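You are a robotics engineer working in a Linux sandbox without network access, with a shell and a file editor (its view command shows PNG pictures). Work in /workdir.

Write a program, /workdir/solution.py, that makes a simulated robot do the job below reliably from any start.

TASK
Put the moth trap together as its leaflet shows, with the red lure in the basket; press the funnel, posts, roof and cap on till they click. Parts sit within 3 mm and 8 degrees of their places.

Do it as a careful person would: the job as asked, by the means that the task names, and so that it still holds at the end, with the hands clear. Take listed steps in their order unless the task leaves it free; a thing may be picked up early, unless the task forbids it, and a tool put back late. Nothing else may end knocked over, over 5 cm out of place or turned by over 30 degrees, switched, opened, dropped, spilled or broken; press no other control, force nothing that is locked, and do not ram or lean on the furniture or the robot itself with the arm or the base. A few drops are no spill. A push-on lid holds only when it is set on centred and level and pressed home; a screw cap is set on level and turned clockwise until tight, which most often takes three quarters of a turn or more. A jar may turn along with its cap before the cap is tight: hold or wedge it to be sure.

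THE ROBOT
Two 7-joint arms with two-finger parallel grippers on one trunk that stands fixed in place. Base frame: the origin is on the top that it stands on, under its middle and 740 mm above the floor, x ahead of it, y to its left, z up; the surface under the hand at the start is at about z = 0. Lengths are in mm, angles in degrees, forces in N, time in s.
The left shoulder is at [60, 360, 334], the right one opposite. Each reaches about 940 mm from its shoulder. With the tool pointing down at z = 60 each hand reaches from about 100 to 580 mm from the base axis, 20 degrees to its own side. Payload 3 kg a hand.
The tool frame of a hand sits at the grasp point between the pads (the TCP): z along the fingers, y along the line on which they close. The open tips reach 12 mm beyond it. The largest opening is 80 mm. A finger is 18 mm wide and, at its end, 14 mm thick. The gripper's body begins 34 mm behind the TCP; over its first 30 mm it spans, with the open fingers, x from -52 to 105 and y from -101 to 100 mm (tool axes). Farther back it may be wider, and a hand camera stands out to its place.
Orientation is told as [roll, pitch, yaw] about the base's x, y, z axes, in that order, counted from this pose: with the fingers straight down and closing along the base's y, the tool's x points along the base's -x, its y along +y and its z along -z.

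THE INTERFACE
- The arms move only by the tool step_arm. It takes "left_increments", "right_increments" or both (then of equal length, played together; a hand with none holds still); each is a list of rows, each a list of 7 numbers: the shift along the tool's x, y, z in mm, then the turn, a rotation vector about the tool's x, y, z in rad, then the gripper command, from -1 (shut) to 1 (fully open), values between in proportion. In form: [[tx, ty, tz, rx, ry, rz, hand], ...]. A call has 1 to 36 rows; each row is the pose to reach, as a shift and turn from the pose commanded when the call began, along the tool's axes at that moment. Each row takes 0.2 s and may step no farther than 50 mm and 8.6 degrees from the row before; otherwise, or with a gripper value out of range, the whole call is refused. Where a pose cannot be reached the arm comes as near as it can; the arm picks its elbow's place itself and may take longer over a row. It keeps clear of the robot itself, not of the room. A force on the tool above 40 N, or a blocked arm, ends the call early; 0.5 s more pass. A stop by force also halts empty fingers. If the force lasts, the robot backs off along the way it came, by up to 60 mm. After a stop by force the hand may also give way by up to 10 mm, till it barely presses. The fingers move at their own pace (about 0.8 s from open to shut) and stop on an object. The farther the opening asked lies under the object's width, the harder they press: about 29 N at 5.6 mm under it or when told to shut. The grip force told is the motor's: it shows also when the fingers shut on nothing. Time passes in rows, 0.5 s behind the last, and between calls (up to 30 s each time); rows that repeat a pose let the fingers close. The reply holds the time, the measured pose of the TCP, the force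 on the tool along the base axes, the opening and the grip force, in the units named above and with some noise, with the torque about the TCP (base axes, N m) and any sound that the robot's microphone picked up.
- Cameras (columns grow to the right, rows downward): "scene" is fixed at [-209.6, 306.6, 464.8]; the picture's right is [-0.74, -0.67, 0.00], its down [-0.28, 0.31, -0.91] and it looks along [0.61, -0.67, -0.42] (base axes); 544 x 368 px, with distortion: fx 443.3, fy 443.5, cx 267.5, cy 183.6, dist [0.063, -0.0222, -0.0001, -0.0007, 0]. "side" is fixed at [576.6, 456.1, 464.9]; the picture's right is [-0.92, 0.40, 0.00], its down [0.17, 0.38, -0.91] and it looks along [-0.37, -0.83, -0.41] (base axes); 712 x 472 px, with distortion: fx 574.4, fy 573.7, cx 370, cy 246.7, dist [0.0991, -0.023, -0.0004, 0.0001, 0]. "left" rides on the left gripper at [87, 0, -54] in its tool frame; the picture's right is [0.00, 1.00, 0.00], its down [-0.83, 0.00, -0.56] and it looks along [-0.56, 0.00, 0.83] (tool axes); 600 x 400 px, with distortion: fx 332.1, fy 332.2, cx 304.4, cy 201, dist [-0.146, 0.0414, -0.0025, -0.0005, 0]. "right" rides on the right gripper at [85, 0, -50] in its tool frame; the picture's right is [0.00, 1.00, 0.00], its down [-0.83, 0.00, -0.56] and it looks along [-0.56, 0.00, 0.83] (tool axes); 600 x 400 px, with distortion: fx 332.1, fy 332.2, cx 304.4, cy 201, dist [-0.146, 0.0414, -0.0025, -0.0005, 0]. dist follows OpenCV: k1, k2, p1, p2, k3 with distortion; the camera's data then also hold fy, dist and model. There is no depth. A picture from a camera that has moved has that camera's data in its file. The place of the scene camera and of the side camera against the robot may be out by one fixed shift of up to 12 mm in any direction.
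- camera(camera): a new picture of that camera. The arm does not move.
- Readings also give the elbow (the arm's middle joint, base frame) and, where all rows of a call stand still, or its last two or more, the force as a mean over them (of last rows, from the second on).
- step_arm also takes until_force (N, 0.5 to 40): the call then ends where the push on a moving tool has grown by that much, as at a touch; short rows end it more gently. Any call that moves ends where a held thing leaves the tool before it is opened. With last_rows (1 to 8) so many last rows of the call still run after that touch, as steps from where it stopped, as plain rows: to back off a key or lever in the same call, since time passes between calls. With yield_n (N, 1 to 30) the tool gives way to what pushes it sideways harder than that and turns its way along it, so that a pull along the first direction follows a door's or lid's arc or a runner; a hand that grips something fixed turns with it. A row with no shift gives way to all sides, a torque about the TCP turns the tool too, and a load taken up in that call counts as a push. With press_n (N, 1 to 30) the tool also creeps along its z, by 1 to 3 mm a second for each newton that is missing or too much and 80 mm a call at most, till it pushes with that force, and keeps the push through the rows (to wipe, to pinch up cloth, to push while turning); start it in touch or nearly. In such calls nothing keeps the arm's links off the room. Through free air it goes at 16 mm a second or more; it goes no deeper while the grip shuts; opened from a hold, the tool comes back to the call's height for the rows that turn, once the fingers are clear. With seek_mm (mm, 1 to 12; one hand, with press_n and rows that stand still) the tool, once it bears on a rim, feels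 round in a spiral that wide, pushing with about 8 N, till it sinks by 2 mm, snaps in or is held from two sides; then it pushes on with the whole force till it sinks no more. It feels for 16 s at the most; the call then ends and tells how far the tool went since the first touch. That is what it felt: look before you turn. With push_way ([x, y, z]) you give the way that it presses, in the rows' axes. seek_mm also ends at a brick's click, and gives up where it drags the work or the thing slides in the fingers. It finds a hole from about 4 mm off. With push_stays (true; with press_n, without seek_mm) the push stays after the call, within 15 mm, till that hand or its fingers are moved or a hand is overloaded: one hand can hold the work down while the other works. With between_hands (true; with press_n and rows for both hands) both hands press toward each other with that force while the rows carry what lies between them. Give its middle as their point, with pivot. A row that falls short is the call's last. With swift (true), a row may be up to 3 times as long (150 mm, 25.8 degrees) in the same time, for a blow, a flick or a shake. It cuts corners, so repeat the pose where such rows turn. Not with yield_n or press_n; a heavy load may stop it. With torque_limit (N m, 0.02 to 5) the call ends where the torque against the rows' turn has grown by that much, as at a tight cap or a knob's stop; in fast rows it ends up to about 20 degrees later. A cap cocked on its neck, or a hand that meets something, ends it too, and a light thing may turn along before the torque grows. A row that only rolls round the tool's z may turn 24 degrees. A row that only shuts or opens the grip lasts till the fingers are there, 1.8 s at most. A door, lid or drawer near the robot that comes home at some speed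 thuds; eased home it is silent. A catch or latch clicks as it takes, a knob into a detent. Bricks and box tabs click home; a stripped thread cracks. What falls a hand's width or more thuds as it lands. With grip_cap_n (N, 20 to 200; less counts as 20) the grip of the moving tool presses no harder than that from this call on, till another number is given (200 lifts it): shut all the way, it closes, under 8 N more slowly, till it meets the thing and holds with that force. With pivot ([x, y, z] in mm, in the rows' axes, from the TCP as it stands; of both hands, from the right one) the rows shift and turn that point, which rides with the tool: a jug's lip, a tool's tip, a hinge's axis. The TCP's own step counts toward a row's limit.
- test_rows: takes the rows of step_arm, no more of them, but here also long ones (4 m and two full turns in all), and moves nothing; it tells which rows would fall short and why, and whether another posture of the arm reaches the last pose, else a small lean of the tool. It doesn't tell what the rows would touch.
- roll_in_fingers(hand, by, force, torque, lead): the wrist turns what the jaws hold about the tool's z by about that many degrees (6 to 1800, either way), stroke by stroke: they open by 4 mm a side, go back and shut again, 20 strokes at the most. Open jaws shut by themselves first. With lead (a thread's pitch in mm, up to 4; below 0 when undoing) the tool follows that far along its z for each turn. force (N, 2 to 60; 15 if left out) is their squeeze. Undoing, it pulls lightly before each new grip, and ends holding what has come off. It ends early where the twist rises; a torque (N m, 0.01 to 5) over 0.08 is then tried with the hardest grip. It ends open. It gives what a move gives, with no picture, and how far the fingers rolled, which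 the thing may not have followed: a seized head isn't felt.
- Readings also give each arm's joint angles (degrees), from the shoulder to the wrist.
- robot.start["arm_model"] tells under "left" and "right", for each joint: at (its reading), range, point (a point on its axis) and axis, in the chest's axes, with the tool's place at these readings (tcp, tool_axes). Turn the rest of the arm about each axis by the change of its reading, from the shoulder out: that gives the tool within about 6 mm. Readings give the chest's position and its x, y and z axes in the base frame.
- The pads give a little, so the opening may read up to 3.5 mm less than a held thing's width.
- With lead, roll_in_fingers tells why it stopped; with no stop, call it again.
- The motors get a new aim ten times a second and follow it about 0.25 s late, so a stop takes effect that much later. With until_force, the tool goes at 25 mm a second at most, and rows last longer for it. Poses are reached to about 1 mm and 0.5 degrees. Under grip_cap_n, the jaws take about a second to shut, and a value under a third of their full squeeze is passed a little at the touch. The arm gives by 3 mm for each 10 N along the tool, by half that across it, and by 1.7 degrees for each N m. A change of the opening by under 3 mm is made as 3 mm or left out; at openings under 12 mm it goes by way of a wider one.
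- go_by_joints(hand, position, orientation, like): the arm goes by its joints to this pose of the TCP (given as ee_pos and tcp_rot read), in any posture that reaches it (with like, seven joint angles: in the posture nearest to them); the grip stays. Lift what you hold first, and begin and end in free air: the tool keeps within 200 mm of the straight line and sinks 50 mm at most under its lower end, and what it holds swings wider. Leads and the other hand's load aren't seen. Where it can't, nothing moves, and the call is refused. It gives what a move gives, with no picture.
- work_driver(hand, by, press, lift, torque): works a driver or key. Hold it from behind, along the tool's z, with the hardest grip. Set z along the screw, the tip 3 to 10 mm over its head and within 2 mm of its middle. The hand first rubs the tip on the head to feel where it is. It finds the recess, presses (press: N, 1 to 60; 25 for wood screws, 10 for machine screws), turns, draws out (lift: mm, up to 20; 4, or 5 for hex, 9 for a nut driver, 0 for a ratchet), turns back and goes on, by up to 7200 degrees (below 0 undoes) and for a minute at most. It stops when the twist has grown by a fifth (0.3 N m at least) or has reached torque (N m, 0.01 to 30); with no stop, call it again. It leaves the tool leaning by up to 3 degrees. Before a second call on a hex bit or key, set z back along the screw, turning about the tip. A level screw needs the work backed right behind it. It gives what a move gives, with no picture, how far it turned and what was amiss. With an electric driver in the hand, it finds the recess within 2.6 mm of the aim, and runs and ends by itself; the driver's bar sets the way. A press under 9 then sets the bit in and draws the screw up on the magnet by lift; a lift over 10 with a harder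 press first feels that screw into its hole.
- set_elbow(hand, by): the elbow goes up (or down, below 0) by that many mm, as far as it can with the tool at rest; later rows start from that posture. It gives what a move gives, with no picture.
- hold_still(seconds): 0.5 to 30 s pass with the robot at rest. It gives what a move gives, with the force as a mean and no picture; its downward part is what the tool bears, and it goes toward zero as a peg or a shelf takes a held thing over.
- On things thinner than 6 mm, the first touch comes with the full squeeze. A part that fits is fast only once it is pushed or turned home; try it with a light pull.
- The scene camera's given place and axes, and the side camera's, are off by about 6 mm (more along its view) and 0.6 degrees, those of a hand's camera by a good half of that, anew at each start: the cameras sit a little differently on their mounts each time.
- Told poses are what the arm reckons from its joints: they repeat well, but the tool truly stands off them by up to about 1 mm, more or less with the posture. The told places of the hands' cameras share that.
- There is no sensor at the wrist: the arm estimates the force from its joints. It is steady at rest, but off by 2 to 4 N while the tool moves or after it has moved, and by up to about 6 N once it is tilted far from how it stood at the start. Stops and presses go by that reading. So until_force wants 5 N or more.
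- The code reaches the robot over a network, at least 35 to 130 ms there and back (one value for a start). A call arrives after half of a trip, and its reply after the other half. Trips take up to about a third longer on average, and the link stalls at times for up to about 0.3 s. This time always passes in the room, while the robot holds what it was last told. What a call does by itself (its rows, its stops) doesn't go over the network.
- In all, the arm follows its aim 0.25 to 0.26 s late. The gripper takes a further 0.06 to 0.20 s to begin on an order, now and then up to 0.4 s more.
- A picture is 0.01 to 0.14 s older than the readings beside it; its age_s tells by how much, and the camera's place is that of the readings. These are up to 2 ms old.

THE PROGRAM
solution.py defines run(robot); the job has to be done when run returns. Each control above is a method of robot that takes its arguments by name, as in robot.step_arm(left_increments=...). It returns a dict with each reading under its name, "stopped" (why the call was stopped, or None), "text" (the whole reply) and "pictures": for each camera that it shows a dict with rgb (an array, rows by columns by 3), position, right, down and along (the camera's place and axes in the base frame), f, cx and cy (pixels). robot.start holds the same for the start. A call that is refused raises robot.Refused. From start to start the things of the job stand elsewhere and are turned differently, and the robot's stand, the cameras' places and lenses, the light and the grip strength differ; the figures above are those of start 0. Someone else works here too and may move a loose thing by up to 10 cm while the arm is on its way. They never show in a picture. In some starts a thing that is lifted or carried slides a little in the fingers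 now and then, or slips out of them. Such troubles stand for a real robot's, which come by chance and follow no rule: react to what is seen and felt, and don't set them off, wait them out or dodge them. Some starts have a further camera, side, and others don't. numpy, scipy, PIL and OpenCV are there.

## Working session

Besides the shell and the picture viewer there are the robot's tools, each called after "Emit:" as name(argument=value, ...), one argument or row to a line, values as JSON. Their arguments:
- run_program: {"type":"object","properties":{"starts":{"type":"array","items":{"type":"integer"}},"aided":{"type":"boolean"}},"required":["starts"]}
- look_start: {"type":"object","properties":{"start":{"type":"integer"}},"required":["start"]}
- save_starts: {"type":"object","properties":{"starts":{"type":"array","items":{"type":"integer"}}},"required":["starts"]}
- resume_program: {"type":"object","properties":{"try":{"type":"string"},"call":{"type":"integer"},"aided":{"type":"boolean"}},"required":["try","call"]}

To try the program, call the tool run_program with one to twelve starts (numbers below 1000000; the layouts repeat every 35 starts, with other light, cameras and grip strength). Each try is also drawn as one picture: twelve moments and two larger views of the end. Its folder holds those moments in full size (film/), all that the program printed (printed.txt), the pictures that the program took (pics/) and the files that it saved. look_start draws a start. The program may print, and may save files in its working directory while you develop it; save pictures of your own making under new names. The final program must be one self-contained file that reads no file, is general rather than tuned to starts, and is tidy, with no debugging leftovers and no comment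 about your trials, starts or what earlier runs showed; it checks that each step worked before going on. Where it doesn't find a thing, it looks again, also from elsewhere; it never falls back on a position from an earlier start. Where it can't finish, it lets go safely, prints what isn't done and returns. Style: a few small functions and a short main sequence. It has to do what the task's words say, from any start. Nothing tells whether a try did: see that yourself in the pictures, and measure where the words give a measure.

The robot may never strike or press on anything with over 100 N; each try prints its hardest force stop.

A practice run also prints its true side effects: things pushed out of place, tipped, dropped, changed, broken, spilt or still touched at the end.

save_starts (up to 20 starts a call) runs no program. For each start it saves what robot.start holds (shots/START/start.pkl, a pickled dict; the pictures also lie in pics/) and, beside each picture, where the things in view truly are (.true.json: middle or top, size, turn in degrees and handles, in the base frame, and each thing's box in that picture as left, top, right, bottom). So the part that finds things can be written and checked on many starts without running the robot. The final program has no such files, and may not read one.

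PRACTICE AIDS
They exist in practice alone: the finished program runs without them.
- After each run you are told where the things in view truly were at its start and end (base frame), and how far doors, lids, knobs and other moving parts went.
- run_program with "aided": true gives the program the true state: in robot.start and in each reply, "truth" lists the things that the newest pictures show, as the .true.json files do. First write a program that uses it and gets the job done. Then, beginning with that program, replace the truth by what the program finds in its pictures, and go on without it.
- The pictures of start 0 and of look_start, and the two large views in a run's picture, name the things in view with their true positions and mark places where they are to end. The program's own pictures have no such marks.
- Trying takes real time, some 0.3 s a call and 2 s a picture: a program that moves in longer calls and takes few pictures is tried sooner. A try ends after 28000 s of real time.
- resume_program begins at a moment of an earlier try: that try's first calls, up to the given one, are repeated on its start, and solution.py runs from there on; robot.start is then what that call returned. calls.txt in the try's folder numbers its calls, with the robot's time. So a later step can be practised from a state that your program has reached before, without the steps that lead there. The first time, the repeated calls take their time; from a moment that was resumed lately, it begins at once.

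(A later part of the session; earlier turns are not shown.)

Emit:
run_program(
  starts=[124,125,126,127,128,129,130,131],
  aided=true,
)

```text
start 124: the program ran to its end; ended at 532 s after 283 calls; force stops 0; side effects: none; picture: runs/015_start124/film.png
truly, at the start (base frame, mm): trap bucket middle [412.0, -377.0, 43.0], turned -97.0 degrees; lure basket middle [207.0, -369.0, 22.0], turned -160.0 degrees; red lure middle [371.0, -74.0, 16.0], turned -119.0 degrees; trap funnel middle [273.0, -135.0, 22.0], turned 102.0 degrees; roof post middle [288.0, -250.0, 39.0], turned -90.0 degrees; roof post middle [340.0, -250.0, 39.0], turned -90.0 degrees; trap roof middle [370.0, 41.0, 9.0], turned 84.0 degrees; basket cap middle [456.0, -85.0, 13.0], turned 179.0 degrees; leaflet middle [615.0, -150.0, 133.0], turned -90.0 degrees; cracked barrel middle [329.0, 185.0, 58.0], turned -90.0 degrees
truly, at the end (base frame, mm): trap bucket middle [463.0, -328.0, 43.0], turned -107.0 degrees; lure basket middle [456.0, -322.0, 176.0], turned -160.0 degrees; red lure middle [371.0, -74.0, 16.0], turned -119.0 degrees; trap funnel middle [463.0, -328.0, 81.0], turned 85.0 degrees; roof post middle [459.0, -374.0, 124.0], turned 157.0 degrees; roof post middle [467.0, -283.0, 124.0], turned 84.0 degrees; trap roof middle [463.0, -328.0, 155.0], turned 85.0 degrees; basket cap middle [456.0, -85.0, 13.0], turned 179.0 degrees; dosing cup middle [354.0, 370.0, 185.0], turned -90.0 degrees; lock ring middle [354.0, 370.0, 159.0], turned -90.0 degrees; hand sprayer middle [354.0, 369.0, 79.0], turned -90.0 degrees; leaflet middle [615.0, -150.0, 133.0], turned -90.0 degrees; cracked barrel middle [329.0, 185.0, 58.0], turned -90.0 degrees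; leaflet middle [613.0, 370.0, 133.0], turned -90.0 degrees
Not done, as the fingers do not get round the basket. Still to go on: basket, red lure, cap.

start 125: the program ran to its end; ended at 333 s after 208 calls; force stops 0; side effects: none; picture: runs/015_start125/film.png
truly, at the start (base frame, mm): trap bucket middle [339.0, -357.0, 43.0], turned -104.0 degrees; lure basket middle [228.0, -165.0, 22.0], turned 40.0 degrees; red lure middle [162.0, -121.0, 16.0], turned -11.0 degrees; trap funnel middle [386.0, 39.0, 22.0], turned 44.0 degrees; roof post middle [288.0, -250.0, 39.0], turned -90.0 degrees; roof post middle [340.0, -250.0, 39.0], turned -90.0 degrees; trap roof middle [367.0, -141.0, 9.0], turned -173.0 degrees; basket cap middle [223.0, -65.0, 13.0], turned 47.0 degrees; leaflet middle [613.0, -130.0, 133.0], turned -89.0 degrees; cracked barrel middle [329.0, 185.0, 58.0], turned -90.0 degrees
truly, at the end (base frame, mm): trap bucket middle [418.0, -344.0, 43.0], turned -87.0 degrees; lure basket middle [418.0, -344.0, 155.0], turned -4.0 degrees; red lure middle [419.0, -343.0, 154.0], turned -105.0 degrees; trap funnel middle [418.0, -344.0, 81.0], turned -121.0 degrees; roof post middle [394.0, -384.0, 124.0], turned -125.0 degrees; roof post middle [442.0, -305.0, 124.0], turned -148.0 degrees; trap roof middle [418.0, -344.0, 155.0], turned -121.0 degrees; basket cap middle [418.0, -344.0, 180.0], turned -48.0 degrees; leaflet middle [613.0, -130.0, 133.0], turned -89.0 degrees; leaflet middle [613.0, 370.0, 133.0], turned -90.0 degrees
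The trap is together.

start 126: the program ran to its end; ended at 296 s after 208 calls; force stops 0; side effects: none; picture: runs/015_start126/film.png
truly, at the start (base frame, mm): trap bucket middle [372.0, -400.0, 43.0], turned 93.0 degrees; lure basket middle [426.0, -274.0, 22.0], turned 76.0 degrees; red lure middle [376.0, -296.0, 16.0], turned 116.0 degrees; trap funnel middle [129.0, -39.0, 22.0], turned -103.0 degrees; roof post middle [288.0, -250.0, 39.0], turned -90.0 degrees; roof post middle [340.0, -250.0, 39.0], turned -90.0 degrees; trap roof middle [401.0, 1.0, 9.0], turned -71.0 degrees; basket cap middle [245.0, -322.0, 13.0], turned -172.0 degrees; leaflet middle [608.0, -198.0, 133.0], turned -91.0 degrees; cracked barrel middle [329.0, 185.0, 58.0], turned -90.0 degrees
truly, at the end (base frame, mm): trap bucket middle [293.0, -114.0, 43.0], turned 121.0 degrees; lure basket middle [294.0, -114.0, 155.0], turned 138.0 degrees; red lure middle [293.0, -114.0, 154.0], turned 103.0 degrees; trap funnel middle [293.0, -114.0, 81.0], turned -149.0 degrees; roof post middle [254.0, -138.0, 124.0], turned -59.0 degrees; roof post middle [332.0, -90.0, 124.0], turned -48.0 degrees; trap roof middle [293.0, -114.0, 155.0], turned -148.0 degrees; basket cap middle [294.0, -114.0, 180.0], turned 132.0 degrees; dosing cup middle [354.0, 370.0, 185.0], turned -90.0 degrees; leaflet middle [608.0, -198.0, 133.0], turned -91.0 degrees; hand sprayer middle [354.0, 369.0, 79.0], turned -90.0 degrees; leaflet middle [613.0, 370.0, 133.0], turned -90.0 degrees
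The trap is together.

start 127: the program ran to its end; ended at 324 s after 210 calls; force stops 0; side effects: none; picture: runs/015_start127/film.png
truly, at the start (base frame, mm): trap bucket middle [426.0, -231.0, 43.0], turned -173.0 degrees; lure basket middle [218.0, -218.0, 22.0], turned -117.0 degrees; red lure middle [190.0, -160.0, 16.0], turned -21.0 degrees; trap funnel middle [277.0, -118.0, 22.0], turned -179.0 degrees; roof post middle [288.0, -250.0, 39.0], turned -90.0 degrees; roof post middle [340.0, -250.0, 39.0], turned -90.0 degrees; trap roof middle [434.0, 0.0, 9.0], turned -90.0 degrees; basket cap middle [211.0, -281.0, 13.0], turned 101.0 degrees; leaflet middle [615.0, -150.0, 133.0], turned -90.0 degrees
truly, at the end (base frame, mm): trap bucket middle [425.0, -146.0, 43.0], turned -172.0 degrees; lure basket middle [426.0, -145.0, 155.0], turned -110.0 degrees; red lure middle [428.0, -146.0, 154.0], turned -30.0 degrees; trap funnel middle [425.0, -146.0, 81.0], turned 111.0 degrees; roof post middle [442.0, -189.0, 124.0], turned 8.0 degrees; roof post middle [409.0, -103.0, 124.0], turned 24.0 degrees; trap roof middle [425.0, -146.0, 155.0], turned 111.0 degrees; basket cap middle [426.0, -145.0, 180.0], turned 136.0 degrees; leaflet middle [615.0, -150.0, 133.0], turned -90.0 degrees; leaflet middle [613.0, 370.0, 133.0], turned -90.0 degrees
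The trap is together.

start 128: the program ran to its end; ended at 570 s after 309 calls; force stops 0; side effects: none; picture: runs/015_start128/film.png
truly, at the start (base frame, mm): trap bucket middle [258.0, -380.0, 43.0], turned 64.0 degrees; lure basket middle [345.0, -130.0, 22.0], turned -139.0 degrees; red lure middle [418.0, -300.0, 16.0], turned -106.0 degrees; trap funnel middle [155.0, -25.0, 22.0], turned 159.0 degrees; roof post middle [288.0, -250.0, 39.0], turned -90.0 degrees; roof post middle [340.0, -250.0, 39.0], turned -90.0 degrees; trap roof middle [394.0, -1.0, 9.0], turned -65.0 degrees; basket cap middle [291.0, -199.0, 13.0], turned 8.0 degrees; leaflet middle [619.0, -165.0, 133.0], turned -89.0 degrees; cracked barrel middle [329.0, 185.0, 58.0], turned -90.0 degrees
truly, at the end (base frame, mm): trap bucket middle [365.0, -407.0, 43.0], turned 71.0 degrees; lure basket middle [365.0, -407.0, 155.0], turned 169.0 degrees; red lure middle [418.0, -300.0, 16.0], turned -106.0 degrees; trap funnel middle [365.0, -407.0, 81.0], turned 159.0 degrees; roof post middle [408.0, -423.0, 124.0], turned -81.0 degrees; roof post middle [322.0, -390.0, 124.0], turned -37.0 degrees; trap roof middle [365.0, -407.0, 155.0], turned 159.0 degrees; basket cap middle [291.0, -199.0, 13.0], turned 8.0 degrees; leaflet middle [619.0, -165.0, 133.0], turned -89.0 degrees; leaflet middle [613.0, 370.0, 133.0], turned -90.0 degrees
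Again, as the fingers missed the basket
Not done, as the arm was stopped on its way. Still to go on: basket, red lure, cap.

start 129: the program ran to its end; ended at 319 s after 205 calls; force stops 0; side effects: none; picture: runs/015_start129/film.png
truly, at the start (base frame, mm): trap bucket middle [214.0, -136.0, 43.0], turned 147.0 degrees; lure basket middle [426.0, -241.0, 22.0], turned -72.0 degrees; red lure middle [461.0, -374.0, 16.0], turned -12.0 degrees; trap funnel middle [191.0, 18.0, 22.0], turned -9.0 degrees; roof post middle [288.0, -250.0, 39.0], turned -90.0 degrees; roof post middle [340.0, -250.0, 39.0], turned -90.0 degrees; trap roof middle [418.0, -80.0, 9.0], turned -85.0 degrees; basket cap middle [305.0, -375.0, 13.0], turned -19.0 degrees; leaflet middle [616.0, -139.0, 133.0], turned -89.0 degrees; cracked barrel middle [329.0, 185.0, 58.0], turned -90.0 degrees
truly, at the end (base frame, mm): trap bucket middle [271.0, -105.0, 43.0], turned 147.0 degrees; lure basket middle [272.0, -105.0, 155.0], turned -92.0 degrees; red lure middle [270.0, -105.0, 154.0], turned -2.0 degrees; trap funnel middle [271.0, -105.0, 81.0], turned 59.0 degrees; roof post middle [248.0, -144.0, 124.0], turned -152.0 degrees; roof post middle [295.0, -65.0, 124.0], turned -104.0 degrees; trap roof middle [271.0, -105.0, 155.0], turned 59.0 degrees; basket cap middle [272.0, -105.0, 180.0], turned 5.0 degrees; dosing cup middle [354.0, 370.0, 185.0], turned -90.0 degrees; lock ring middle [354.0, 370.0, 159.0], turned -90.0 degrees; hand sprayer middle [354.0, 369.0, 79.0], turned -90.0 degrees; leaflet middle [616.0, -139.0, 133.0], turned -89.0 degrees; leaflet middle [613.0, 370.0, 133.0], turned -90.0 degrees
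The trap is together.

start 130: the program ran to its end; ended at 320 s after 213 calls; force stops 0; side effects: none; picture: runs/015_start130/film.png
truly, at the start (base frame, mm): trap bucket middle [323.0, -263.0, 43.0], turned -80.0 degrees; lure basket middle [350.0, -410.0, 22.0], turned -132.0 degrees; red lure middle [227.0, -256.0, 16.0], turned -108.0 degrees; trap funnel middle [235.0, -71.0, 22.0], turned 125.0 degrees; roof post middle [288.0, -350.0, 39.0], turned -90.0 degrees; roof post middle [340.0, -350.0, 39.0], turned -90.0 degrees; trap roof middle [434.0, -49.0, 9.0], turned -89.0 degrees; basket cap middle [187.0, -324.0, 13.0], turned 41.0 degrees; leaflet middle [615.0, -250.0, 133.0], turned -90.0 degrees; leaflet middle [613.0, 270.0, 133.0], turned -90.0 degrees; cracked barrel middle [329.0, 85.0, 58.0], turned -90.0 degrees; dosing cup middle [354.0, 270.0, 185.0], turned -90.0 degrees; hand sprayer middle [354.0, 269.0, 79.0], turned -90.0 degrees
truly, at the end (base frame, mm): trap bucket middle [437.0, -213.0, 43.0], turned -96.0 degrees; lure basket middle [438.0, -213.0, 155.0], turned -101.0 degrees; red lure middle [411.0, -214.0, 157.0], turned 1.0 degrees; trap funnel middle [437.0, -213.0, 81.0], turned 32.0 degrees; roof post middle [476.0, -189.0, 124.0], turned 147.0 degrees; roof post middle [398.0, -238.0, 124.0], turned -125.0 degrees; trap roof middle [437.0, -213.0, 155.0], turned -148.0 degrees; basket cap middle [187.0, -324.0, 13.0], turned 41.0 degrees; dosing cup middle [354.0, 270.0, 185.0], turned -90.0 degrees; leaflet middle [615.0, -250.0, 133.0], turned -90.0 degrees; hand sprayer middle [354.0, 269.0, 79.0], turned -90.0 degrees
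Not done, as the arm was stopped on its way. Still to go on: red lure, cap.

start 131: the program ran to its end; ended at 541 s after 288 calls; force stops 0; side effects: none; picture: runs/015_start131/film.png
truly, at the start (base frame, mm): trap bucket middle [266.0, -340.0, 43.0], turned 161.0 degrees; lure basket middle [193.0, -145.0, 22.0], turned -103.0 degrees; red lure middle [277.0, -189.0, 16.0], turned -103.0 degrees; trap funnel middle [186.0, 1.0, 22.0], turned 82.0 degrees; roof post middle [288.0, -250.0, 39.0], turned -90.0 degrees; roof post middle [340.0, -250.0, 39.0], turned -90.0 degrees; trap roof middle [430.0, -48.0, 9.0], turned -89.0 degrees; basket cap middle [439.0, -289.0, 13.0], turned 65.0 degrees; leaflet middle [615.0, -150.0, 133.0], turned -90.0 degrees; cracked barrel middle [329.0, 185.0, 58.0], turned -90.0 degrees; leaflet middle [613.0, 370.0, 133.0], turned -90.0 degrees
truly, at the end (base frame, mm): trap bucket middle [373.0, -395.0, 43.0], turned -161.0 degrees; lure basket middle [373.0, -395.0, 156.0], turned -147.0 degrees; red lure middle [277.0, -189.0, 16.0], turned -103.0 degrees; trap funnel middle [373.0, -395.0, 81.0], turned 18.0 degrees; roof post middle [329.0, -409.0, 124.0], turned -136.0 degrees; roof post middle [417.0, -381.0, 124.0], turned -68.0 degrees; trap roof middle [373.0, -395.0, 155.0], turned 18.0 degrees; basket cap middle [439.0, -289.0, 13.0], turned 65.0 degrees; dosing cup middle [354.0, 370.0, 185.0], turned -90.0 degrees; lock ring middle [354.0, 370.0, 159.0], turned -90.0 degrees; hand sprayer middle [354.0, 369.0, 79.0], turned -90.0 degrees; leaflet middle [615.0, -150.0, 133.0], turned -90.0 degrees; cracked barrel middle [329.0, 185.0, 58.0], turned -90.0 degrees; leaflet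 middle [613.0, 370.0, 133.0], turned -90.0 degrees
Not done, as the fingers do not get round the basket. Still to go on: basket, red lure, cap.
```

```bash
cd /workdir && sed -n '/===== basket/,$p' runs/015_start124/log.txt | cut -c1-230 | head -60
```

```text
===== basket
   210.5 follow<step<open_to [ 441.  -318.4  206.2] [ 0.4  0.1 55.3] F [ 0.2 -0.5 -1. ] o 44.1 g 0.0 [ 13 -16  -8 157  -3  39 -47]
   plan 29.0 [  0.    0.   49.2   6.3  47.7 -14.1] [-21.  -3.  12. 169.   6.  63.   1.] False
   213.4 swing<travel<reach_round [ 407.4 -405.4  193.8] [ 6.6  3.2 22.9] F [ 0.  -0.6  0. ] o 44.1 g 0.0 [ -1 -18  -8 160   2  44 -33]
   214.9 swing<travel<reach_round [ 205.9 -371.3   99. ] [  0.1  48.  -15.2] F [ 0.7 -2.5  2.2] o 44.1 g 0.1 [-18  -3   9 169   6  62   1]
     pic 43 t303
   close basket 0.47 [0.3 2.2 0.  0.  0.  0. ]
   217.1 follow<step<close_in [ 207.  -369.1   67.2] [  0.3  48.1 -14.5] F [-0.3 -1.7  3.6] o 44.1 g 0.0 [-18   5   9 168   5  55   2]
     pic 44 t305
   close basket 0.47 [ 0.1 -0.3  0.   0.   0.  -0.1]
   219.3 follow<step<close_in [ 206.4 -368.8   48.6] [ -0.2  48.  -15.2] F [ 0.6 -1.7  2.9] o 44.1 g 0.1 [-18  10   9 167   4  51   2]
   220.4 follow<step<open_to [ 206.6 -368.8   48.8] [ -0.2  47.9 -15.2] F [ 2.4 -1.9  3.2] o 21.2 g 36.0 [-18  10   9 167   4  51   2]
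     pic 45 t308 basket d=[ 7.1 -1.8  0.3] tilt 1/0
   gripped 0.26 [ 1.7 -0.7 -0.3  0.1 -0.   0.5]
   222.8 follow<step<take [ 206.3 -368.4   98.2] [ -0.2  48.  -15.2] F [ 0.9 -2.2  1.3] o 21.2 g 35.7 [-18  -3   9 169   6  62   2]
   choose 3 gap, dex [37.1, 0.54] [-14.   4.   9. 128.  21.  92.  22.]
   224.5 swing<travel<approach [ 274.5 -371.   199.2] [-10.8  51.9 -27.6] F [ 1.  -2.   1.6] o 21.2 g 36.4 [-17  -9  10 153   6  88  11]
   226.0 swing<travel<approach [ 440.1 -316.9  251.5] [ -0.2  48.1 -34.5] F [ 1.4 -1.6  1.2] o 21.2 g 35.6 [-15   4  10 128  21  92  22]
     pic 46 t316 HELD basket d=[-4.1 -0.4 -4.2] tilt 1/0
   held 0.26 [-0.5 -0.2  0.1 -0.1  0.1  0. ] 0.31 [-0.5  0.   3.1 -1.3  0.9  0.2] 0.35 [ 0.1 -5.2 -4.9 -0.3  0.1  3.2]
   trap 0.44 [ 0.8  0.2  0.7  0.1 -0.  -0.2]
   227.4 follow<step<insert [ 440.2 -316.5  229. ] [  0.8  48.8 -33.8] F [ 1.4 -1.6  2.4] o 21.2 g 35.7 [-15   6  10 128  21  90  21]
   228.3 follow<step<insert [ 440.4 -315.7  220.6] [  1.7  49.6 -33.6] F [ 0.4 -1.9  0.6] o 21.2 g 36.0 [-15   8  10 129  22  89  20]
     pic 47 t320 HELD basket d=[-5.9  0.5 -2.2] tilt 1/1
   held 0.27 [-0.  -0.  -0.  -0.   0.   0.1] 0.28 [ 0.6  0.1  3.8  9.7 -0.3  0.4] 0.33 [-0.  -6.4 -7.7  6.3 -1.4  2.6]
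   trap 0.47 [ 0.2  0.4  0.5  0.   0.  -0.5]
   229.7 follow<step<insert [ 440.4 -315.8  213.1] [  0.6  49.5 -34.4] F [ 1.  -1.4  2.1] o 21.2 g 35.5 [-15   8  10 129  21  88  20]
     pic 48 t323 HELD basket d=[-5.4  1.2 -2.2] tilt 1/0
   held 0.29 [0.1 0.1 0.  0.  0.  0.1] 0.27 [-0.  -0.2  0.3  1.7 -0.2  0.4] 0.35 [ 0.5 -5.1 -5.3  1.7 -1.6  0.1]
   trap 0.46 [-0.1  0.1  0.6  0.  -0.  -0. ]
   off [-0.4  0.1 -0.1  0.5  0.2 -0. ]
   231.1 follow<step<insert [ 440.4 -315.8  212.6] [  0.6  49.5 -34.4] F [ 1.4 -0.8  2.3] o 21.2 g 35.7 [-15   8  10 129  21  88  20] TOUCH
   foot 166.1084107526852 tight 161
   240.1 follow<step<press [ 439.  -312.   204.6] [  0.7  48.  -34.7] F [ 0.2 -2.4  2.3] o 21.2 g 36.0 [-14   8  10 130  22  85  21] the right tool went since the first touch: [-1.7, 3.8, -8.0] stopped in row 11 (right hand): it s
   sought 158.15780982449317
   242.9 follow<step<press [ 439.8 -312.4  204.5] [  0.8  47.8 -34.7] F [-1.1 -0.5 14.7] o 21.2 g 35.6 [-14   8  10 130  22  85  21]
   pressed 15 158.06552256814422 seat 132.7
   245.6 follow<step<press [ 440.5 -312.4  204.1] [  0.8  47.7 -34.7] F [-2.2  0.1 20.8] o 21.4 g 36.2 [-14   8  10 130  22  85  21]
   pressed 22 157.67032721944753 seat 132.7
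   248.4 follow<step<press [ 440.7 -312.7  200.7] [  0.9  47.4 -34.6] F [-3.1  0.6 28. ] o 21.6 g 36.0 [-14   8  10 130  22  84  20]
   pressed 30 154.28416063537125 seat 132.7
   251.2 follow<step<press [ 440.7 -312.3  200.2] [  0.6  47.4 -34.9] F [-3.   0.8 29.1] o 21.6 g 35.5 [-14   8  10 130  22  84  21]
   pressed 30 153.7886283612378 seat 132.7
   253.0 follow<step<open_to [ 440.7 -312.2  200.1] [  0.6  47.4 -34.9] F [ 1.3 -1.9  1.3] o 43.7 g 0.1 [-14   8  10 130  22  84  21]
   254.5 follow<step<rise [ 439.2 -312.6  241.8] [  1.   47.8 -34.6] F [ 1.2 -2.4  1.2] o 43.7 g 0.0 [-14   4  10 129  22  90  22]
     pic 49 t361 bucket d=[ 22.2 -10.2   0.5] tilt 0/0 funnel d=[ 22.2 -10.2   1. ] tilt 0/0 first post d=[ 22.5 -11.1  -0.1] tilt 0/0 second post d=[ 21.8 -10.4  -0.1] tilt 0/0 roof d=[ 22.2 -10.2   0.8] tilt 0/0 basket d=[14.1 -
   trap 0.14 [ 2.8  1.2  0.1 -0.1  0.3  0.9]
   seated 0.21 [ 0.2 -0.2 26.7  1.2  1.1 -0.1]
   255.9 follow<step<open_to [ 439.3 -312.5  241.7] [  1.   47.8 -34.5] F [ 1.2 -2.4  1.2] o 43.7 g 0.1 [-14   4  10 129  22  90  22]
     pic 50 t364 bucket d=[ 22.2 -10.2   0.5] tilt 0/0 funnel d=[ 22.2 -10.2   1. ] tilt 0/0 first post d=[ 22.5 -11.1  -0.1] tilt 0/0 second post d=[ 21.8 -10.4  -0.1] tilt 0/0 roof d=[ 22.2 -10.2   0.8] tilt 0/0
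   spot basket [(0.2, 367, 209, 0, 0), (0.19, 526, -30, 43, 180), (0.19, 372, -315, 161, 82), (0.18, 526, -31, 0, 0), (0.18, 301, -279, 12, 82)]
   263.3 swing<travel<look_round [ 400.2 -400.4  380.8] [ 0.  39.9  0. ] F [ 1.  -2.3  1.3] o 43.7 g 0.1 [ -8 -11   3 123  -3 108  -5]
     pic 51 t375 bucket d=[ 22.2 -10.2   0.5] tilt 0/0 funnel d=[ 22.2 -10.2   1. ] tilt 0/0 first post d=[ 22.5 -11.1  -0.1] tilt 0/0 second post d=[ 21.8 -10.4  -0.1] tilt 0/0 roof d=[ 22.2 -10.2   0.8] tilt 0/0
   264.9 swing<travel<look_round [ 329.7 -299.6  339.9] [-0.1 50.  -0.1] F [ 1.3 -1.2  2.5] o 43.7 g 0.0 [  8 -14   0 134   6 110   7]
     pic 52 t377 bucket d=[ 22.2 -10.2   0.5] tilt 0/0 funnel d=[ 22.2 -10.2   1. ] tilt 0/0 first post d=[ 22.5 -11.1  -0.1] tilt 0/0 second post d=[ 21.8 -10.4  -0.1] tilt 0/0 roof d=[ 22.2 -10.2   0.8] tilt 0/0
   266.1 swing<travel<look_round [ 430.2 -219.6  380.2] [ 0.  25.1 -0.1] F [-0.1 -0.6  1.3] o 43.7 g 0.1 [ 17 -13   0 123   7  94  16]
     pic 53 t379 bucket d=[ 22.2 -10.2   0.5] tilt 0/0 funnel d=[ 22.2 -10.2   1. ] tilt 0/0 first post d=[ 22.5 -11.1  -0.1] tilt 0/0 second post d=[ 21.8 -10.4  -0.1] tilt 0/0 roof d=[ 22.2 -10.2   0.8] tilt 0/0
   267.6 swing<travel<look_round [339.8 -99.5 380.1] [ 0.2 41.8 20.1] F [ 1.2 -1.1  2.3] o 43.7 g 0.0 [ 37  -5  -1 116  12 109  16]
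     pic 54 t381 bucket d=[ 22.2 -10.2   0.5] tilt 0/0 funnel d=[ 22.2 -10.2   1. ] tilt 0/0 first post d=[ 22.5 -11.1  -0.1] tilt 0/0 second post d=[ 21.8 -10.4  -0.1] tilt 0/0 roof d=[ 22.2 -10.2   0.8] tilt 0/0
   269.0 swing<travel<look_round [420.1   0.1 380.1] [-0.4 28.2 19.9] F [-0.3 -1.5  1. ] o 43.7 g 0.1 [ 49   9  -8  98  10 100  20]
```

```bash
cd /workdir && sed -n '/===== basket/,$p' runs/015_start131/log.txt | cut -c1-230 | sed -n '14,62p'
```

```text
   gripped 0.41 [ 0.1  0.6  0.3  0.4  0.1 -0.5]
   217.9 follow<step<take [ 192.6 -145.4   98.7] [  -0.1  -23.7 -118.1] F [-0.3  0.1  0.5] o 21.5 g 31.4 [  52   -6    8  166    0   44 -183]
   choose 4 gap, dex [37.1, 0.57] [  -4.  -21.    2.  151.   -8.   73. -197.]
   219.9 swing<travel<approach [ 359.5 -226.   201.7] [   9.3  -15.4 -138.9] F [-0.7  1.1  1.3] o 21.5 g 31.1 [  22  -19    7  158  -12   54 -185]
   221.6 swing<travel<approach [ 372.1 -395.9  250.8] [   0.5  -24.2 -161. ] F [1.5 2.6 0.1] o 21.5 g 30.5 [  -2  -21    0  151   -9   73 -196]
     pic 44 t298 HELD basket d=[0.7 0.  0.2] tilt 1/0
   held 0.51 [ 0.   0.1  0.   0.1  0.1 -0. ] 0.52 [ 0.1  0.2  0.1  0.3  0.4 -0.3] 0.52 [ 0.1  0.4  0.1  0.1  0.4 -2.6]
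   trap 0.39 [ 0.3  0.5  0.3 -0.1  0.  -0.3]
   223.1 follow<step<insert [ 372.7 -394.2  232.4] [  -0.3  -24.  -161.2] F [1.2 0.5 1. ] o 21.5 g 30.6 [  -2  -19    0  152   -8   70 -196]
   224.0 follow<step<insert [ 372.2 -394.6  222.7] [   0.5  -24.2 -161.5] F [0.7 0.1 1. ] o 21.5 g 30.9 [  -2  -18    0  153   -9   68 -195]
     pic 45 t302 HELD basket d=[0.4 0.1 0.4] tilt 1/0
   held 0.52 [ 0.   0.1  0.   0.1  0.1 -0.1] 0.52 [ 0.1  0.2  0.1  0.2  0.3 -0.2] 0.52 [ 0.1  0.4  0.1  0.   0.3 -1.7]
   trap 0.43 [ 0.  -0.4  0.5  0.  -0.  -0.7]
   225.6 follow<step<insert [ 372.5 -395.1  216.1] [   0.5  -24.3 -162. ] F [1.3 0.5 0.2] o 21.5 g 30.5 [  -2  -17    0  153   -9   67 -195]
     pic 46 t304 HELD basket d=[ 1.1 -0.1  0.3] tilt 1/0
   held 0.49 [ 0.   0.   0.   0.   0.1 -0.1] 0.5 [ 0.2  0.1  0.   0.1  0.4 -0.3] 0.5 [ 0.1  0.1  0.   0.   0.3 -1.6]
   trap 0.41 [-0.   0.2  0.   0.  -0.1 -0. ]
   off [ 0.1  0.1 -0.4 -0.  -0.2  0. ]
   227.7 follow<step<insert [ 372.1 -395.5  209.6] [   0.4  -24.3 -162. ] F [1.7 1.1 0.8] o 21.5 g 31.5 [  -2  -16    0  154   -9   66 -194] TOUCH
   foot 160.61136343241202 tight 161
   230.6 follow<step<press [ 373.8 -395.1  204.8] [   0.6  -24.2 -162.1] F [-0.9 -0.1 13.8] o 21.5 g 30.9 [  -2  -15    0  154  -10   65 -194]
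   pressed 15 155.81210378968296 seat 132.7
   233.3 follow<step<press [ 374.6 -394.7  198.2] [   0.5  -24.1 -162. ] F [ 1.2  1.3 17.6] o 21.5 g 30.9 [  -2  -14    0  154  -10   63 -194]
   pressed 22 149.2123017704153 seat 132.7
   236.1 follow<step<press [ 374.1 -395.   183.2] [   0.5  -23.9 -162. ] F [-3.8  0.5 29.7] o 21.5 g 30.8 [  -2  -12    0  155  -10   60 -194]
   pressed 30 134.21368914658296 seat 132.7
   237.9 follow<step<open_to [ 374.2 -394.9  183.1] [   0.5  -23.9 -162. ] F [1.4 0.5 0.6] o 43.5 g 0.1 [  -2  -12    0  155  -10   60 -194]
   239.7 follow<step<rise [ 372.7 -395.2  223.5] [   0.5  -23.9 -162. ] F [ 1.6  0.1 -0.7] o 43.5 g 0.0 [  -1  -18   -1  153   -9   68 -195]
     pic 47 t331 basket d=[-1.4  0.   0.1] tilt 5/0
   trap 0.39 [ 0.4  0.1  0.4 -0.   0.1  0. ]
   seated 0.23 [-0.2 -0.4  2.1  0.2  3.4 -0. ]
   241.1 follow<step<open_to [ 372.7 -395.1  223.4] [   0.5  -23.9 -162. ] F [ 1.6  0.  -0.6] o 43.5 g 0.1 [  -1  -18   -1  153   -9   68 -195]
     pic 48 t333
   spot basket [(0.24, 320, -287, 43, 180), (0.21, 313, -305, 12, 82), (0.19, 260, -263, 12, 82), (0.19, 320, -294, 0, 0), (0.16, 279, -268, 0, 0)]
   250.9 swing<travel<look_round [ 400.4 -400.1  379.7] [-0.3 39.9 -0.3] F [ 2.7  0.3 -0.3] o 43.5 g 0.0 [-10 -11   5 123  -3 108  -5]
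     pic 49 t346
   252.5 swing<travel<look_round [ 330.  -299.8  340. ] [-0.1 49.7  0. ] F [ 3.2 -0.6 -0.1] o 43.5 g 0.1 [  8 -14   0 134   6 109   7]
     pic 50 t347
   253.8 swing<travel<look_round [ 430.2 -220.1  379.8] [ 0.  25.2  0.1] F [0.5 0.3 0.6] o 43.5 g 0.1 [ 17 -13   0 123   7  94  16]
     pic 51 t349
   255.5 swing<travel<look_round [339.6 -99.8 380.4] [-0.1 41.8 20. ] F [ 2.  -0.4 -0.3] o 43.5 g 0.1 [ 36  -5   1 116  11 109  16]
     pic 52 t351
   257.7 swing<travel<look_round [420.6  -0.8 380. ] [-0.2 28.1 19.8] F [0.5 0.2 0.6] o 43.5 g 0.0 [ 50   9 -10  98  11 100  19]
     pic 53 t353
   259.4 swing<travel<look_round [259.4  80.  380.5] [-0.1 40.  54.8] F [1.5 1.2 2.1] o 43.5 g 0.0 [ 68  14  -6  92   6 114   8]
     pic 54 t355
   spot basket [(0.35, 78, 283, 12, 82), (0.35, 62, 275, 43, 180), (0.34, 391, 134, 43, 180), (0.33, 486, -286, 12, 82), (0.32, 268, 175, 12, 82)]
   plan inf
     pic 55 t386
```

```bash
cd /workdir && sed -n '/===== basket/,$p' runs/015_start128/log.txt | cut -c1-200 | grep -v "look_round\|pic [0-9]* t[0-9]*$" | head -75; echo ------; sed -n '/===== red lure/,$p' runs/015_start130/log.txt | cut -c1-260 | grep -v "look_round\|pic [0-9]* t[0-9]*$" | head -60
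```

```text
===== basket
   242.7 follow<step<open_to [ 362.9 -406.6  206.7] [-0.1 12.  24. ] F [ 0.1  0.7 -2. ] o 44.3 g 0.1 [ -7 -26   1 163  -7  53 -25]
   plan 10.0 [ 0.   0.  48.1 -7.9 10.2 74.7] [ 35.   3.   6. 156. -14.  32. -23.] False
   246.6 swing<travel<reach_round [ 414.5 -286.6  172.6] [-2.7  6.9 46.4] F [ 0.1 -0.2 -1.7] o 44.3 g 0.1 [  4 -13  10 160  -6  38 -28]
   248.9 swing<travel<reach_round [ 343.3 -130.2   98. ] [-0.2 11.8 75.6] F [ 0.8 -1.4 -1.4] o 44.3 g 0.1 [ 27   3  13 156 -15  32 -22]
   close basket 0.43 [ 1.2 -0.6  0.   0.   0.  -0. ]
   251.2 follow<step<close_in [ 345.1 -130.1   66.5] [ 0.1 12.2 75.6] F [-1.1 -0.4 -1.3] o 44.3 g 0.0 [ 34   9   5 154 -18  27 -20]
   close basket 0.38 [0.1 0.3 0.  0.  0.  0.2]
   253.3 follow<step<close_in [ 345.5 -129.5   47.9] [ 0.1 12.2 75.6] F [-0.1 -0.8 -1.4] o 44.3 g 0.1 [ 35  13   4 154 -20  24 -18]
   254.5 follow<step<open_to [ 345.6 -129.3   48.4] [ 0.1 12.2 75.6] F [-0.2  0.7  0.7] o 22.0 g 38.1 [ 35  13   4 154 -20  24 -18]
   gripped 0.33 [ 0.7  0.1 -0.2 -0.2  0.1  0.7]
   256.9 follow<step<take [ 345.7 -130.1   97.5] [ 0.1 12.2 75.6] F [-0.4  0.8 -0.5] o 22.0 g 37.9 [ 34   3   6 155 -14  32 -23]
   choose 4 gap, dex [31.52, 0.57] [ -8. -31.   2. 160.  -5.  62. -26.]
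   258.3 swing<travel<approach [ 413.3 -224.3  203.2] [-3.9  6.  42. ] F [-1.3 -0.1 -3. ] o 22.0 g 38.5 [ 21 -15   2 155  -8  44 -14]
   260.0 swing<travel<approach [ 363.4 -406.7  250.8] [ 0.  11.9 22.8] F [ 0.9  0.5 -0.9] o 22.0 g 38.2 [ -8 -31   2 160  -5  62 -26]
     pic 52 t351 HELD basket d=[0.7 0.1 0.3] tilt 1/0
   held 0.42 [-0.  -0.  -0.1  0.1 -0.  -0.1] 0.44 [-0.1 -0.5 -0.5  0.7 -0.3 -0.2] 0.44 [-0.1 -0.5 -0.5  0.7 -0.2 -1.4]
   trap 0.46 [-0.8  0.4  0.6  0.  -0.   0.7]
   261.5 follow<step<insert [ 363.2 -406.2  232.1] [ 0.  11.9 23.7] F [ 0.5  0.3 -1.2] o 22.0 g 37.8 [ -8 -29   2 162  -6  58 -26]
   262.5 follow<step<insert [ 364.  -406.9  222.3] [ 0.  11.9 23.7] F [ 0.  -0.4 -1. ] o 22.0 g 38.3 [ -8 -28   2 162  -6  56 -26]
     pic 53 t355 HELD basket d=[ 1.2  0.3 -0.6] tilt 1/0
   held 0.41 [ 0.  -0.1 -0.1  0.  -0.   0. ] 0.42 [-0.1 -0.4 -0.3  0.4 -0.2 -0. ] 0.42 [-0.  -0.6 -0.5  0.5 -0.2 -0.6]
   trap 0.49 [ 0.1 -0.   0.2 -0.  -0.   0.1]
   263.9 follow<step<insert [ 362.7 -406.8  215.8] [ 0.1 11.4 23.7] F [-0.6 -0.3  0.2] o 22.0 g 37.7 [ -8 -27   2 163  -6  54 -26]
     pic 54 t358 HELD basket d=[1.  0.3 0.1] tilt 1/0
   held 0.41 [-0.  -0.1 -0.1  0.1 -0.1 -0. ] 0.41 [-0.2 -0.3 -0.3  0.3 -0.3  0.2] 0.42 [ 0.  -3.5 -3.6  7.   0.5 -0.5]
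   trap 0.5 [-0.1  0.2  0.6  0.  -0.  -0. ]
   off [ 0.7  0.2  0.3 -0.2 -0.3  0. ]
   266.4 follow<step<insert [ 363.  -407.   208.3] [ 0.2 11.4 23.7] F [-0.8  0.2 -4.3] o 22.0 g 37.6 [ -8 -26   2 164  -6  53 -26] TOUCH
   foot 159.44406344736322 tight 161
   269.1 follow<step<press [ 365.3 -407.   201.7] [-0.2 11.5 23.6] F [-2.7  0.2 15. ] o 22.0 g 37.8 [ -8 -25   2 164  -6  51 -26]
   pressed 15 152.84360124281773 seat 132.7
   271.9 follow<step<press [ 365.4 -407.   189.8] [-0.2 11.6 23.6] F [-2.9 -0.8 15.1] o 22.0 g 38.1 [ -8 -23   2 164  -7  49 -25]
   pressed 22 140.9429936506462 seat 132.7
   274.6 follow<step<press [ 365.7 -407.1  181.8] [-0.4 11.4 23.6] F [-6.6  1.6 29.6] o 22.0 g 38.3 [ -8 -21   2 165  -7  47 -25]
   pressed 30 132.9453611335387 seat 132.7
   276.3 follow<step<open_to [ 365.9 -407.   181.8] [-0.5 11.4 23.6] F [-0.1 -0.8 -2.2] o 43.9 g 0.0 [ -8 -22   2 165  -7  47 -24]
   278.1 follow<step<rise [ 363.3 -407.2  220.3] [ 0.  11.5 23.7] F [-1.5 -1.1 -1.2] o 43.9 g 0.0 [ -8 -28   2 163  -6  55 -26]
   trap 0.46 [-0.8 -0.5  1.   0.   0.  -0.1]
   seated 0.19 [-0.4  0.2  0.4  0.1 -1.   0. ]
   279.5 follow<step<open_to [ 363.5 -407.2  220.7] [ 0.  11.5 23.6] F [-1.2 -1.3 -0.7] o 43.9 g 0.1 [ -8 -28   2 163  -6  55 -26]
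   spot basket [(0.31, 297, -286, 12, 82), (0.21, 495, -495, 12, 82), (0.19, 314, -222, 12, 82), (0.19, 366, -265, 0, 0), (0.19, 534, -261, 12, 82)]
   spot basket [(0.29, 70, 263, 43, 180), (0.29, 387, 216, 12, 82), (0.28, 419, 240, 12, 82), (0.28, 519, -42, 43, 180), (0.27, 522, -290, 43, 180)]
   plan inf
   spot basket [(0.23, 426, 159, 43, 180), (0.23, 312, 222, 43, 180), (0.22, 521, -292, 43, 180), (0.22, 70, -12, 0, 0), (0.22, 71, 262, 43, 180)]
   spot basket [(0.3, 424, 156, 43, 180), (0.29, 522, -291, 43, 180), (0.29, 527, -76, 43, 180), (0.28, 419, 240, 12, 82), (0.27, 376, 147, 12, 82)]
   plan 181.0 [  0.    0.    3.  135.2  78.1 -43.9] [  50.   35.   -1.  108.   55.   46. -125.] ('stop', array([392.9,  28. ,  36.6]), 82)
   346.1 swing<travel<reach_round [488.2  -6.6 242.6] [ 26.7 -20.3  85.9] F [-0.5 -0.9 -1.7] o 43.9 g 0.1 [ 26  14   5 115  32  68 -77]
   348.7 swing<travel<reach_round [424.  155.3  89.8] [  0.2 -36.2 130.5] F [ 0.5  0.6 -2.3] o 43.9 g 0.1 [  47   35    2  108   53   46 -124]
     pic 70 t494 basket d=[ -58.3 -562.6  134.1] tilt 0/180
   examine [(180, 0.18), (0, 0.14), (82, 0.13), (180, 0.18)] lean 176 0.17
   close basket 0.18 [-0.6 -0.2  0.   0.   0.   2.6]
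   spot basket [(0.31, 109, 277, 43, 180), (0.28, 146, 257, 43, 180), (0.28, 95, 250, 12, 82), (0.25, 114, 263, 12, 82), (0.25, 107, 278, 0, 0)]
   spot basket [(0.32, 494, -300, 12, 82), (0.29, 522, -290, 43, 180), (0.28, 59, 276, 43, 180), (0.28, 538, 220, 12, 82), (0.28, 264, 178, 12, 82)]
   plan inf
   spot basket [(0.27, 521, -364, 43, 180), (0.23, 343, -315, 12, 82), (0.21, 77, -8, 43, 180), (0.21, 291, -497, 12, 82), (0.2, 85, 36, 12, 82)]
   spot basket [(0.29, 389, 215, 12, 82), (0.28, 266, 184, 12, 82), (0.27, 421, 239, 12, 82), (0.27, 519, -43, 43, 180), (0.25, 70, 262, 43, 180)]
   plan inf
   spot basket [(0.23, 424, 157, 43, 180), (0.23, 70, 262, 43, 180), (0.22, 39, 281, 12, 82), (0.21, 70, -7, 0, 0), (0.2, 311, 220, 43, 180)]
   spot basket [(0.28, 526, -75, 43, 180), (0.28, 419, 239, 12, 82), (0.28, 58, 276, 43, 180), (0.28, 440, 133, 12, 82), (0.27, 424, 156, 43, 180)]
   plan 184.0 [  0.   0.   3.   0. 144.  -0.] [ 45.  30.  -1. 138.  47. -27. -14.] ('stop', array([414. , -49.9,  36.6]), 82)
   449.0 swing<travel<reach_round [ 543.  -197.9  266.6] [ 9.   4.6 15.6] F [-2.1 -0.2  0.6] o 43.9 g 0.0 [  4   0  12 128  11  57  -6]
   451.0 swing<travel<reach_round [566.7 -17.4 225.7] [ 13.5 -28.3  15.4] F [-0.1  0.1 -1.2] o 43.9 g 0.2 [ 31  12   5 133  24   5  -6]
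   452.5 swing<travel<reach_round [526.5 -75.2  90. ] [  0.1 -36.3  10.1] F [ 0.5  2.2 -1.4] o 43.9 g 0.1 [ 46  30  -1 139  46 -27 -13]
     pic 92 t651 basket d=[-161.1 -332.   134.1] tilt 0/180
   examine [(180, 0.21)] lean 173 0.26
   close basket 0.21 [-7.   4.1  0.   0.  -0.   4.5]
   spot basket [(0.17, 507, 9, 12, 82), (0.15, 493, 2, 12, 82), (0.13, 514, -50, 12, 82), (0.12, 503, 49, 12, 82), (0.12, 516, 16, 43, 180)]
   spot basket [(0.28, 429, 233, 12, 82), (0.28, 266, 185, 12, 82), (0.26, 527, -56, 0, 0), (0.26, 543, 202, 12, 82), (0.25, 495, -303, 12, 82)]
   plan inf
   spot basket [(0.27, 522, -364, 43, 180), (0.25, 58, 20, 43, 180), (0.23, 78, -47, 0, 0), (0.22, 538, -34, 12, 82), (0.21, 341, -315, 12, 82)]
   spot basket [(0.28, 264, 178, 12, 82), (0.27, 541, 200, 12, 82), (0.26, 527, 169, 43, 180), (0.25, 70, 262, 43, 180), (0.24, 269, 217, 12, 82)]
   plan 159.0 [  -4.     0.     0.7 -164.4    0.    73.2] [ 89.  34. -10. 119. -71.  47. -38.] ('stop', array([230.9,  40.1,  11.6]), 82)
   519.8 swing<travel<reach_round [436.9  72.8 286. ] [-33.9  46.7  94.4] F [ 0.8 -0.7  0.1] o 43.9 g 0.0 [ 65  17  -1 110 -52  82 -23]
   521.6 swing<travel<reach_round [232.3 167.9  94.8] [  -2.5   45.1 -179.5] F [ 0.  -0.1  0.6] o 43.9 g 0.1 [ 83  26  -3 126 -73  45 -39]
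------
===== red lure
   239.0 follow<step<open_to [ 435.6 -214.2  223.9] [ 0.  23.6  1.6] F [-1.6  0.6 -0.5] o 33.3 g 0.1 [ 11  -3   7 137   7  69  13]
   plan 24.0 [  0.    0.   31.7 -37.5  37.5  84.2] [ 60.   3.  -8. 166. -29.  57.  -8.] False
   242.4 swing<travel<reach_round [ 319.  -184.1  164.1] [-16.6  30.8  22.1] F [ 0.4 -0.6  1.2] o 33.3 g 0.1 [ 21  -3  18 148  -8  68  16]
   244.3 swing<travel<reach_round [ 230.8 -203.6  127.3] [-30.9  38.2  44.5] F [1.  1.7 1.4] o 33.3 g 0.0 [ 56  -2   2 159 -24  68  21]
   245.7 swing<travel<reach_round [ 224.1 -255.7   81.6] [ 0.  48.2 86. ] F [-0.8  1.3  2.3] o 33.3 g 0.0 [ 52   3   0 166 -30  58  -8]
   close red lure 0.73 [ 2.5 -0.3  0.   0.   0.  -0. ]
   247.9 follow<step<close_in [ 227.7 -256.5   49. ] [ 0.3 47.9 86. ] F [-0.5 -0.3  2. ] o 33.3 g 0.0 [ 56  11  -6 164 -32  52  -5]
   close red lure 0.69 [0.2 0.  0.  0.  0.  0.2]
   249.9 follow<step<close_in [ 227.4 -255.8   31.9] [-0.2 47.7 86.1] F [-1.2  1.   2. ] o 33.3 g 0.0 [ 56  15  -6 162 -34  48  -3]
   251.1 follow<step<open_to [ 227.5 -255.8   31.9] [-0.2 47.7 86.1] F [-1.   1.1  2.1] o 10.4 g 34.9 [ 56  15  -6 162 -34  48  -3]
   gripped 0.63 [-0.   0.4  0.1 -0.1  0.1 -0.4]
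   253.4 follow<step<take [ 227.7 -255.9   82.2] [-0.2 47.7 86.1] F [-0.2  0.4 -1.8] o 10.4 g 35.4 [ 56   3  -5 166 -30  57  -8]
   choose 3 gap, dex [45.0, 0.46] [ 39. -17.  -3. 156. -65.  54. -53.]
   254.7 swing<travel<approach [ 291.8 -144.3  155.7] [-17.1  29.1  91.6] F [-1.5  1.1  0.2] o 10.4 g 34.7 [ 57 -11  -2 162 -41  52  -8]
   256.5 swing<travel<approach [ 436.1 -213.4  246.8] [ -0.3  47.8 136. ] F [-2.6  3.2 -0.6] o 10.4 g 34.7 [ 40 -17  -4 156 -66  55 -53]
     pic 51 t369 HELD red lure d=[ 0.3  0.  -0. ] tilt 0/0
   held 0.49 [-0.   0.   0.1  0.1 -0.1  0. ] 0.67 [-0.2 -1.4 -2.4 12.   1.7  0.2] 0.71 [-0.1 -1.9 -4.9 12.5  2.4 -0.7]
   trap 0.41 [-0.1 -0.9  0.3 -0.   0.1 -0.3]
   258.0 follow<step<insert [ 438.6 -215.1  231.4] [  1.4  35.4 137.2] F [-1.8  1.   1.9] o 10.4 g 35.2 [ 40 -17 -10 156 -56  47 -64]
   259.0 follow<step<insert [ 438.9 -215.5  220.5] [  2.   35.4 137. ] F [-0.5  0.5  2.4] o 10.4 g 34.9 [ 40 -15 -10 156 -56  46 -63]
     pic 52 t373 HELD red lure d=[ 0.1 -0.1 -3.1] tilt 13/0
   held 0.4 [ 0.2  0.2 -0.1  0.1  0.   0. ] 0.61 [ 0.2 -0.2  1.2  9.3  1.7  0.5] 0.65 [-0.1  4.1  9.   4.8  1.9  3. ]
   trap 0.39 [-0.3 -0.2  0.4 -0.   0.2  0.5]
   260.4 follow<step<insert [ 439.5 -215.5  213.3] [  3.6  26.4 138. ] F [-1.6  0.2  2.8] o 10.4 g 35.4 [ 41 -14 -14 155 -46  43 -74]
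     pic 53 t377 HELD red lure d=[-2.8  0.3 -3. ] tilt 22/0
   held 0.36 [ 0.2  0.1  0.1  0.  -0.1 -0. ] 0.49 [ 0.2  0.2  1.8  7.9  1.9 -0. ] 0.55 [-0.   3.3  5.8  4.6  1.8  0.6]
   trap 0.37 [-0.1 -0.2  0.3 -0.1  0.1 -0. ]
   off [ 1.6  0.4 -1.7  1.3  8.   1.3]
   262.6 follow<step<insert [ 438.8 -214.4  207.2] [  4.2  23.2 138.8] F [-0.9  1.   1.3] o 10.4 g 34.6 [ 41 -13 -15 155 -42  41 -78] TOUCH
   foot 176.62617447718122 tight 137
   279.7 follow<step<press [ 438.2 -216.1  205.5] [  4.2  22.7 139.6] F [1.5 0.3 7.2] o 10.4 g 34.4 [ 40 -13 -14 155 -42  40 -80] the right tool went since the first touch: [-0.5, -1.7, -1.5]
   sought 174.91382288748454
   280.9 follow<step<insert [ 436.9 -217.4  214.4] [  4.3  22.7 138.6] F [-0.7  0.5 -0.6] o 10.4 g 34.8 [ 40 -15 -14 155 -41  42 -80]
   281.7 follow<step<insert [ 438.1 -214.4  219.2] [  5.1  18.6 139. ] F [-1.3  0.5 -1.6] o 10.4 g 34.8 [ 41 -15 -16 153 -34  44 -86]
     pic 54 t422 HELD red lure d=[-6.   1.3 -3.8] tilt 31/0
   held 0.28 [ 0.  -0.   0.   0.1  0.  -0. ] 0.4 [-0.4  0.1 -7.9 10.5  1.2  0.1] 0.44 [-0.6  3.1 -0.5 11.7  2.4 -1.8]
   trap 0.37 [-0.3 -0.   0.2 -0.2  0.2  0.8]
   283.1 follow<step<insert [ 440.  -214.5  218.7] [  6.1   7.7 139.5] F [-1.   0.4  0.6] o 10.4 g 34.9 [  44  -14  -21  151  -20   46 -101]
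     pic 55 t425 HELD red lure d=[ -6.    2.6 -12.1] tilt 42/0
   held 0.23 [-0.1 -0.1  0.  -0.1  0.1 -0.1] 0.36 [-0.5  0.1  0.7 10.7  0.7 -0.3] 0.42 [ 0.1  3.3  6.4 12.1  1.6  0.3]
   trap 0.41 [-0.6 -0.2  0.3 -0.1  0.1  0.1]
   off [ 0.2 -1.3 -0.3  0.4 10.5  1.7]
   287.2 follow<step<insert [ 439.3 -215.9  194.1] [  6.5  -2.  139.7] F [-0.4 -0.2  1.9] o 10.4 g 35.0 [  46   -9  -25  149   -7   46 -113] TOUCH
   foot 156.29944960478815 tight 137
   288.3 follow<step<open_to [ 439.2 -215.9  194. ] [  6.5  -2.  140.2] F [-0.3  0.1  1.9] o 32.5 g 0.1 [  46   -9  -25  149   -7   46 -114]
   290.1 follow<step<rise [ 439.  -216.7  244.2] [  6.5  -2.  140.2] F [-0.2 -0.2 -0.3] o 32.5 g 0.0 [  45  -15  -24  147   -9   54 -112]
     pic 56 t433 red lure d=[-27.4   0.2 -14.8] tilt 90/1
   trap 0.44 [-0.3 -0.2  0.1 -0.2  0.1  0.1]
   seated 0.0 [ 0.  0.  0.  0. -0. -0.]
   291.3 follow<step<open_to [ 439.  -216.6  244. ] [  6.5  -2.  140.2] F [ 0.  -0.3 -0.1] o 32.5 g 0.1 [  45  -15  -24  147   -9   54 -112]
   spot red lure []
   spot red lure [(0.15, 359, 273, 6, 90), (0.11, 349, 272, 0, 0), (0.0, 310, 161, 6, 90)]
   choose 3 gap, dex [126.0, 0.55] [ -8. -11.   3. 123.  -3. 108.  -5.]
   320.4 swing<travel<approach [ 399.6 -399.7  379.7] [ 0.2 40.   0. ] F [0.5 0.6 0.4] o 32.5 g 0.1 [ -6 -11   1 123  -3 108  -5] the right wrist leant on something, up to 5 N
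```

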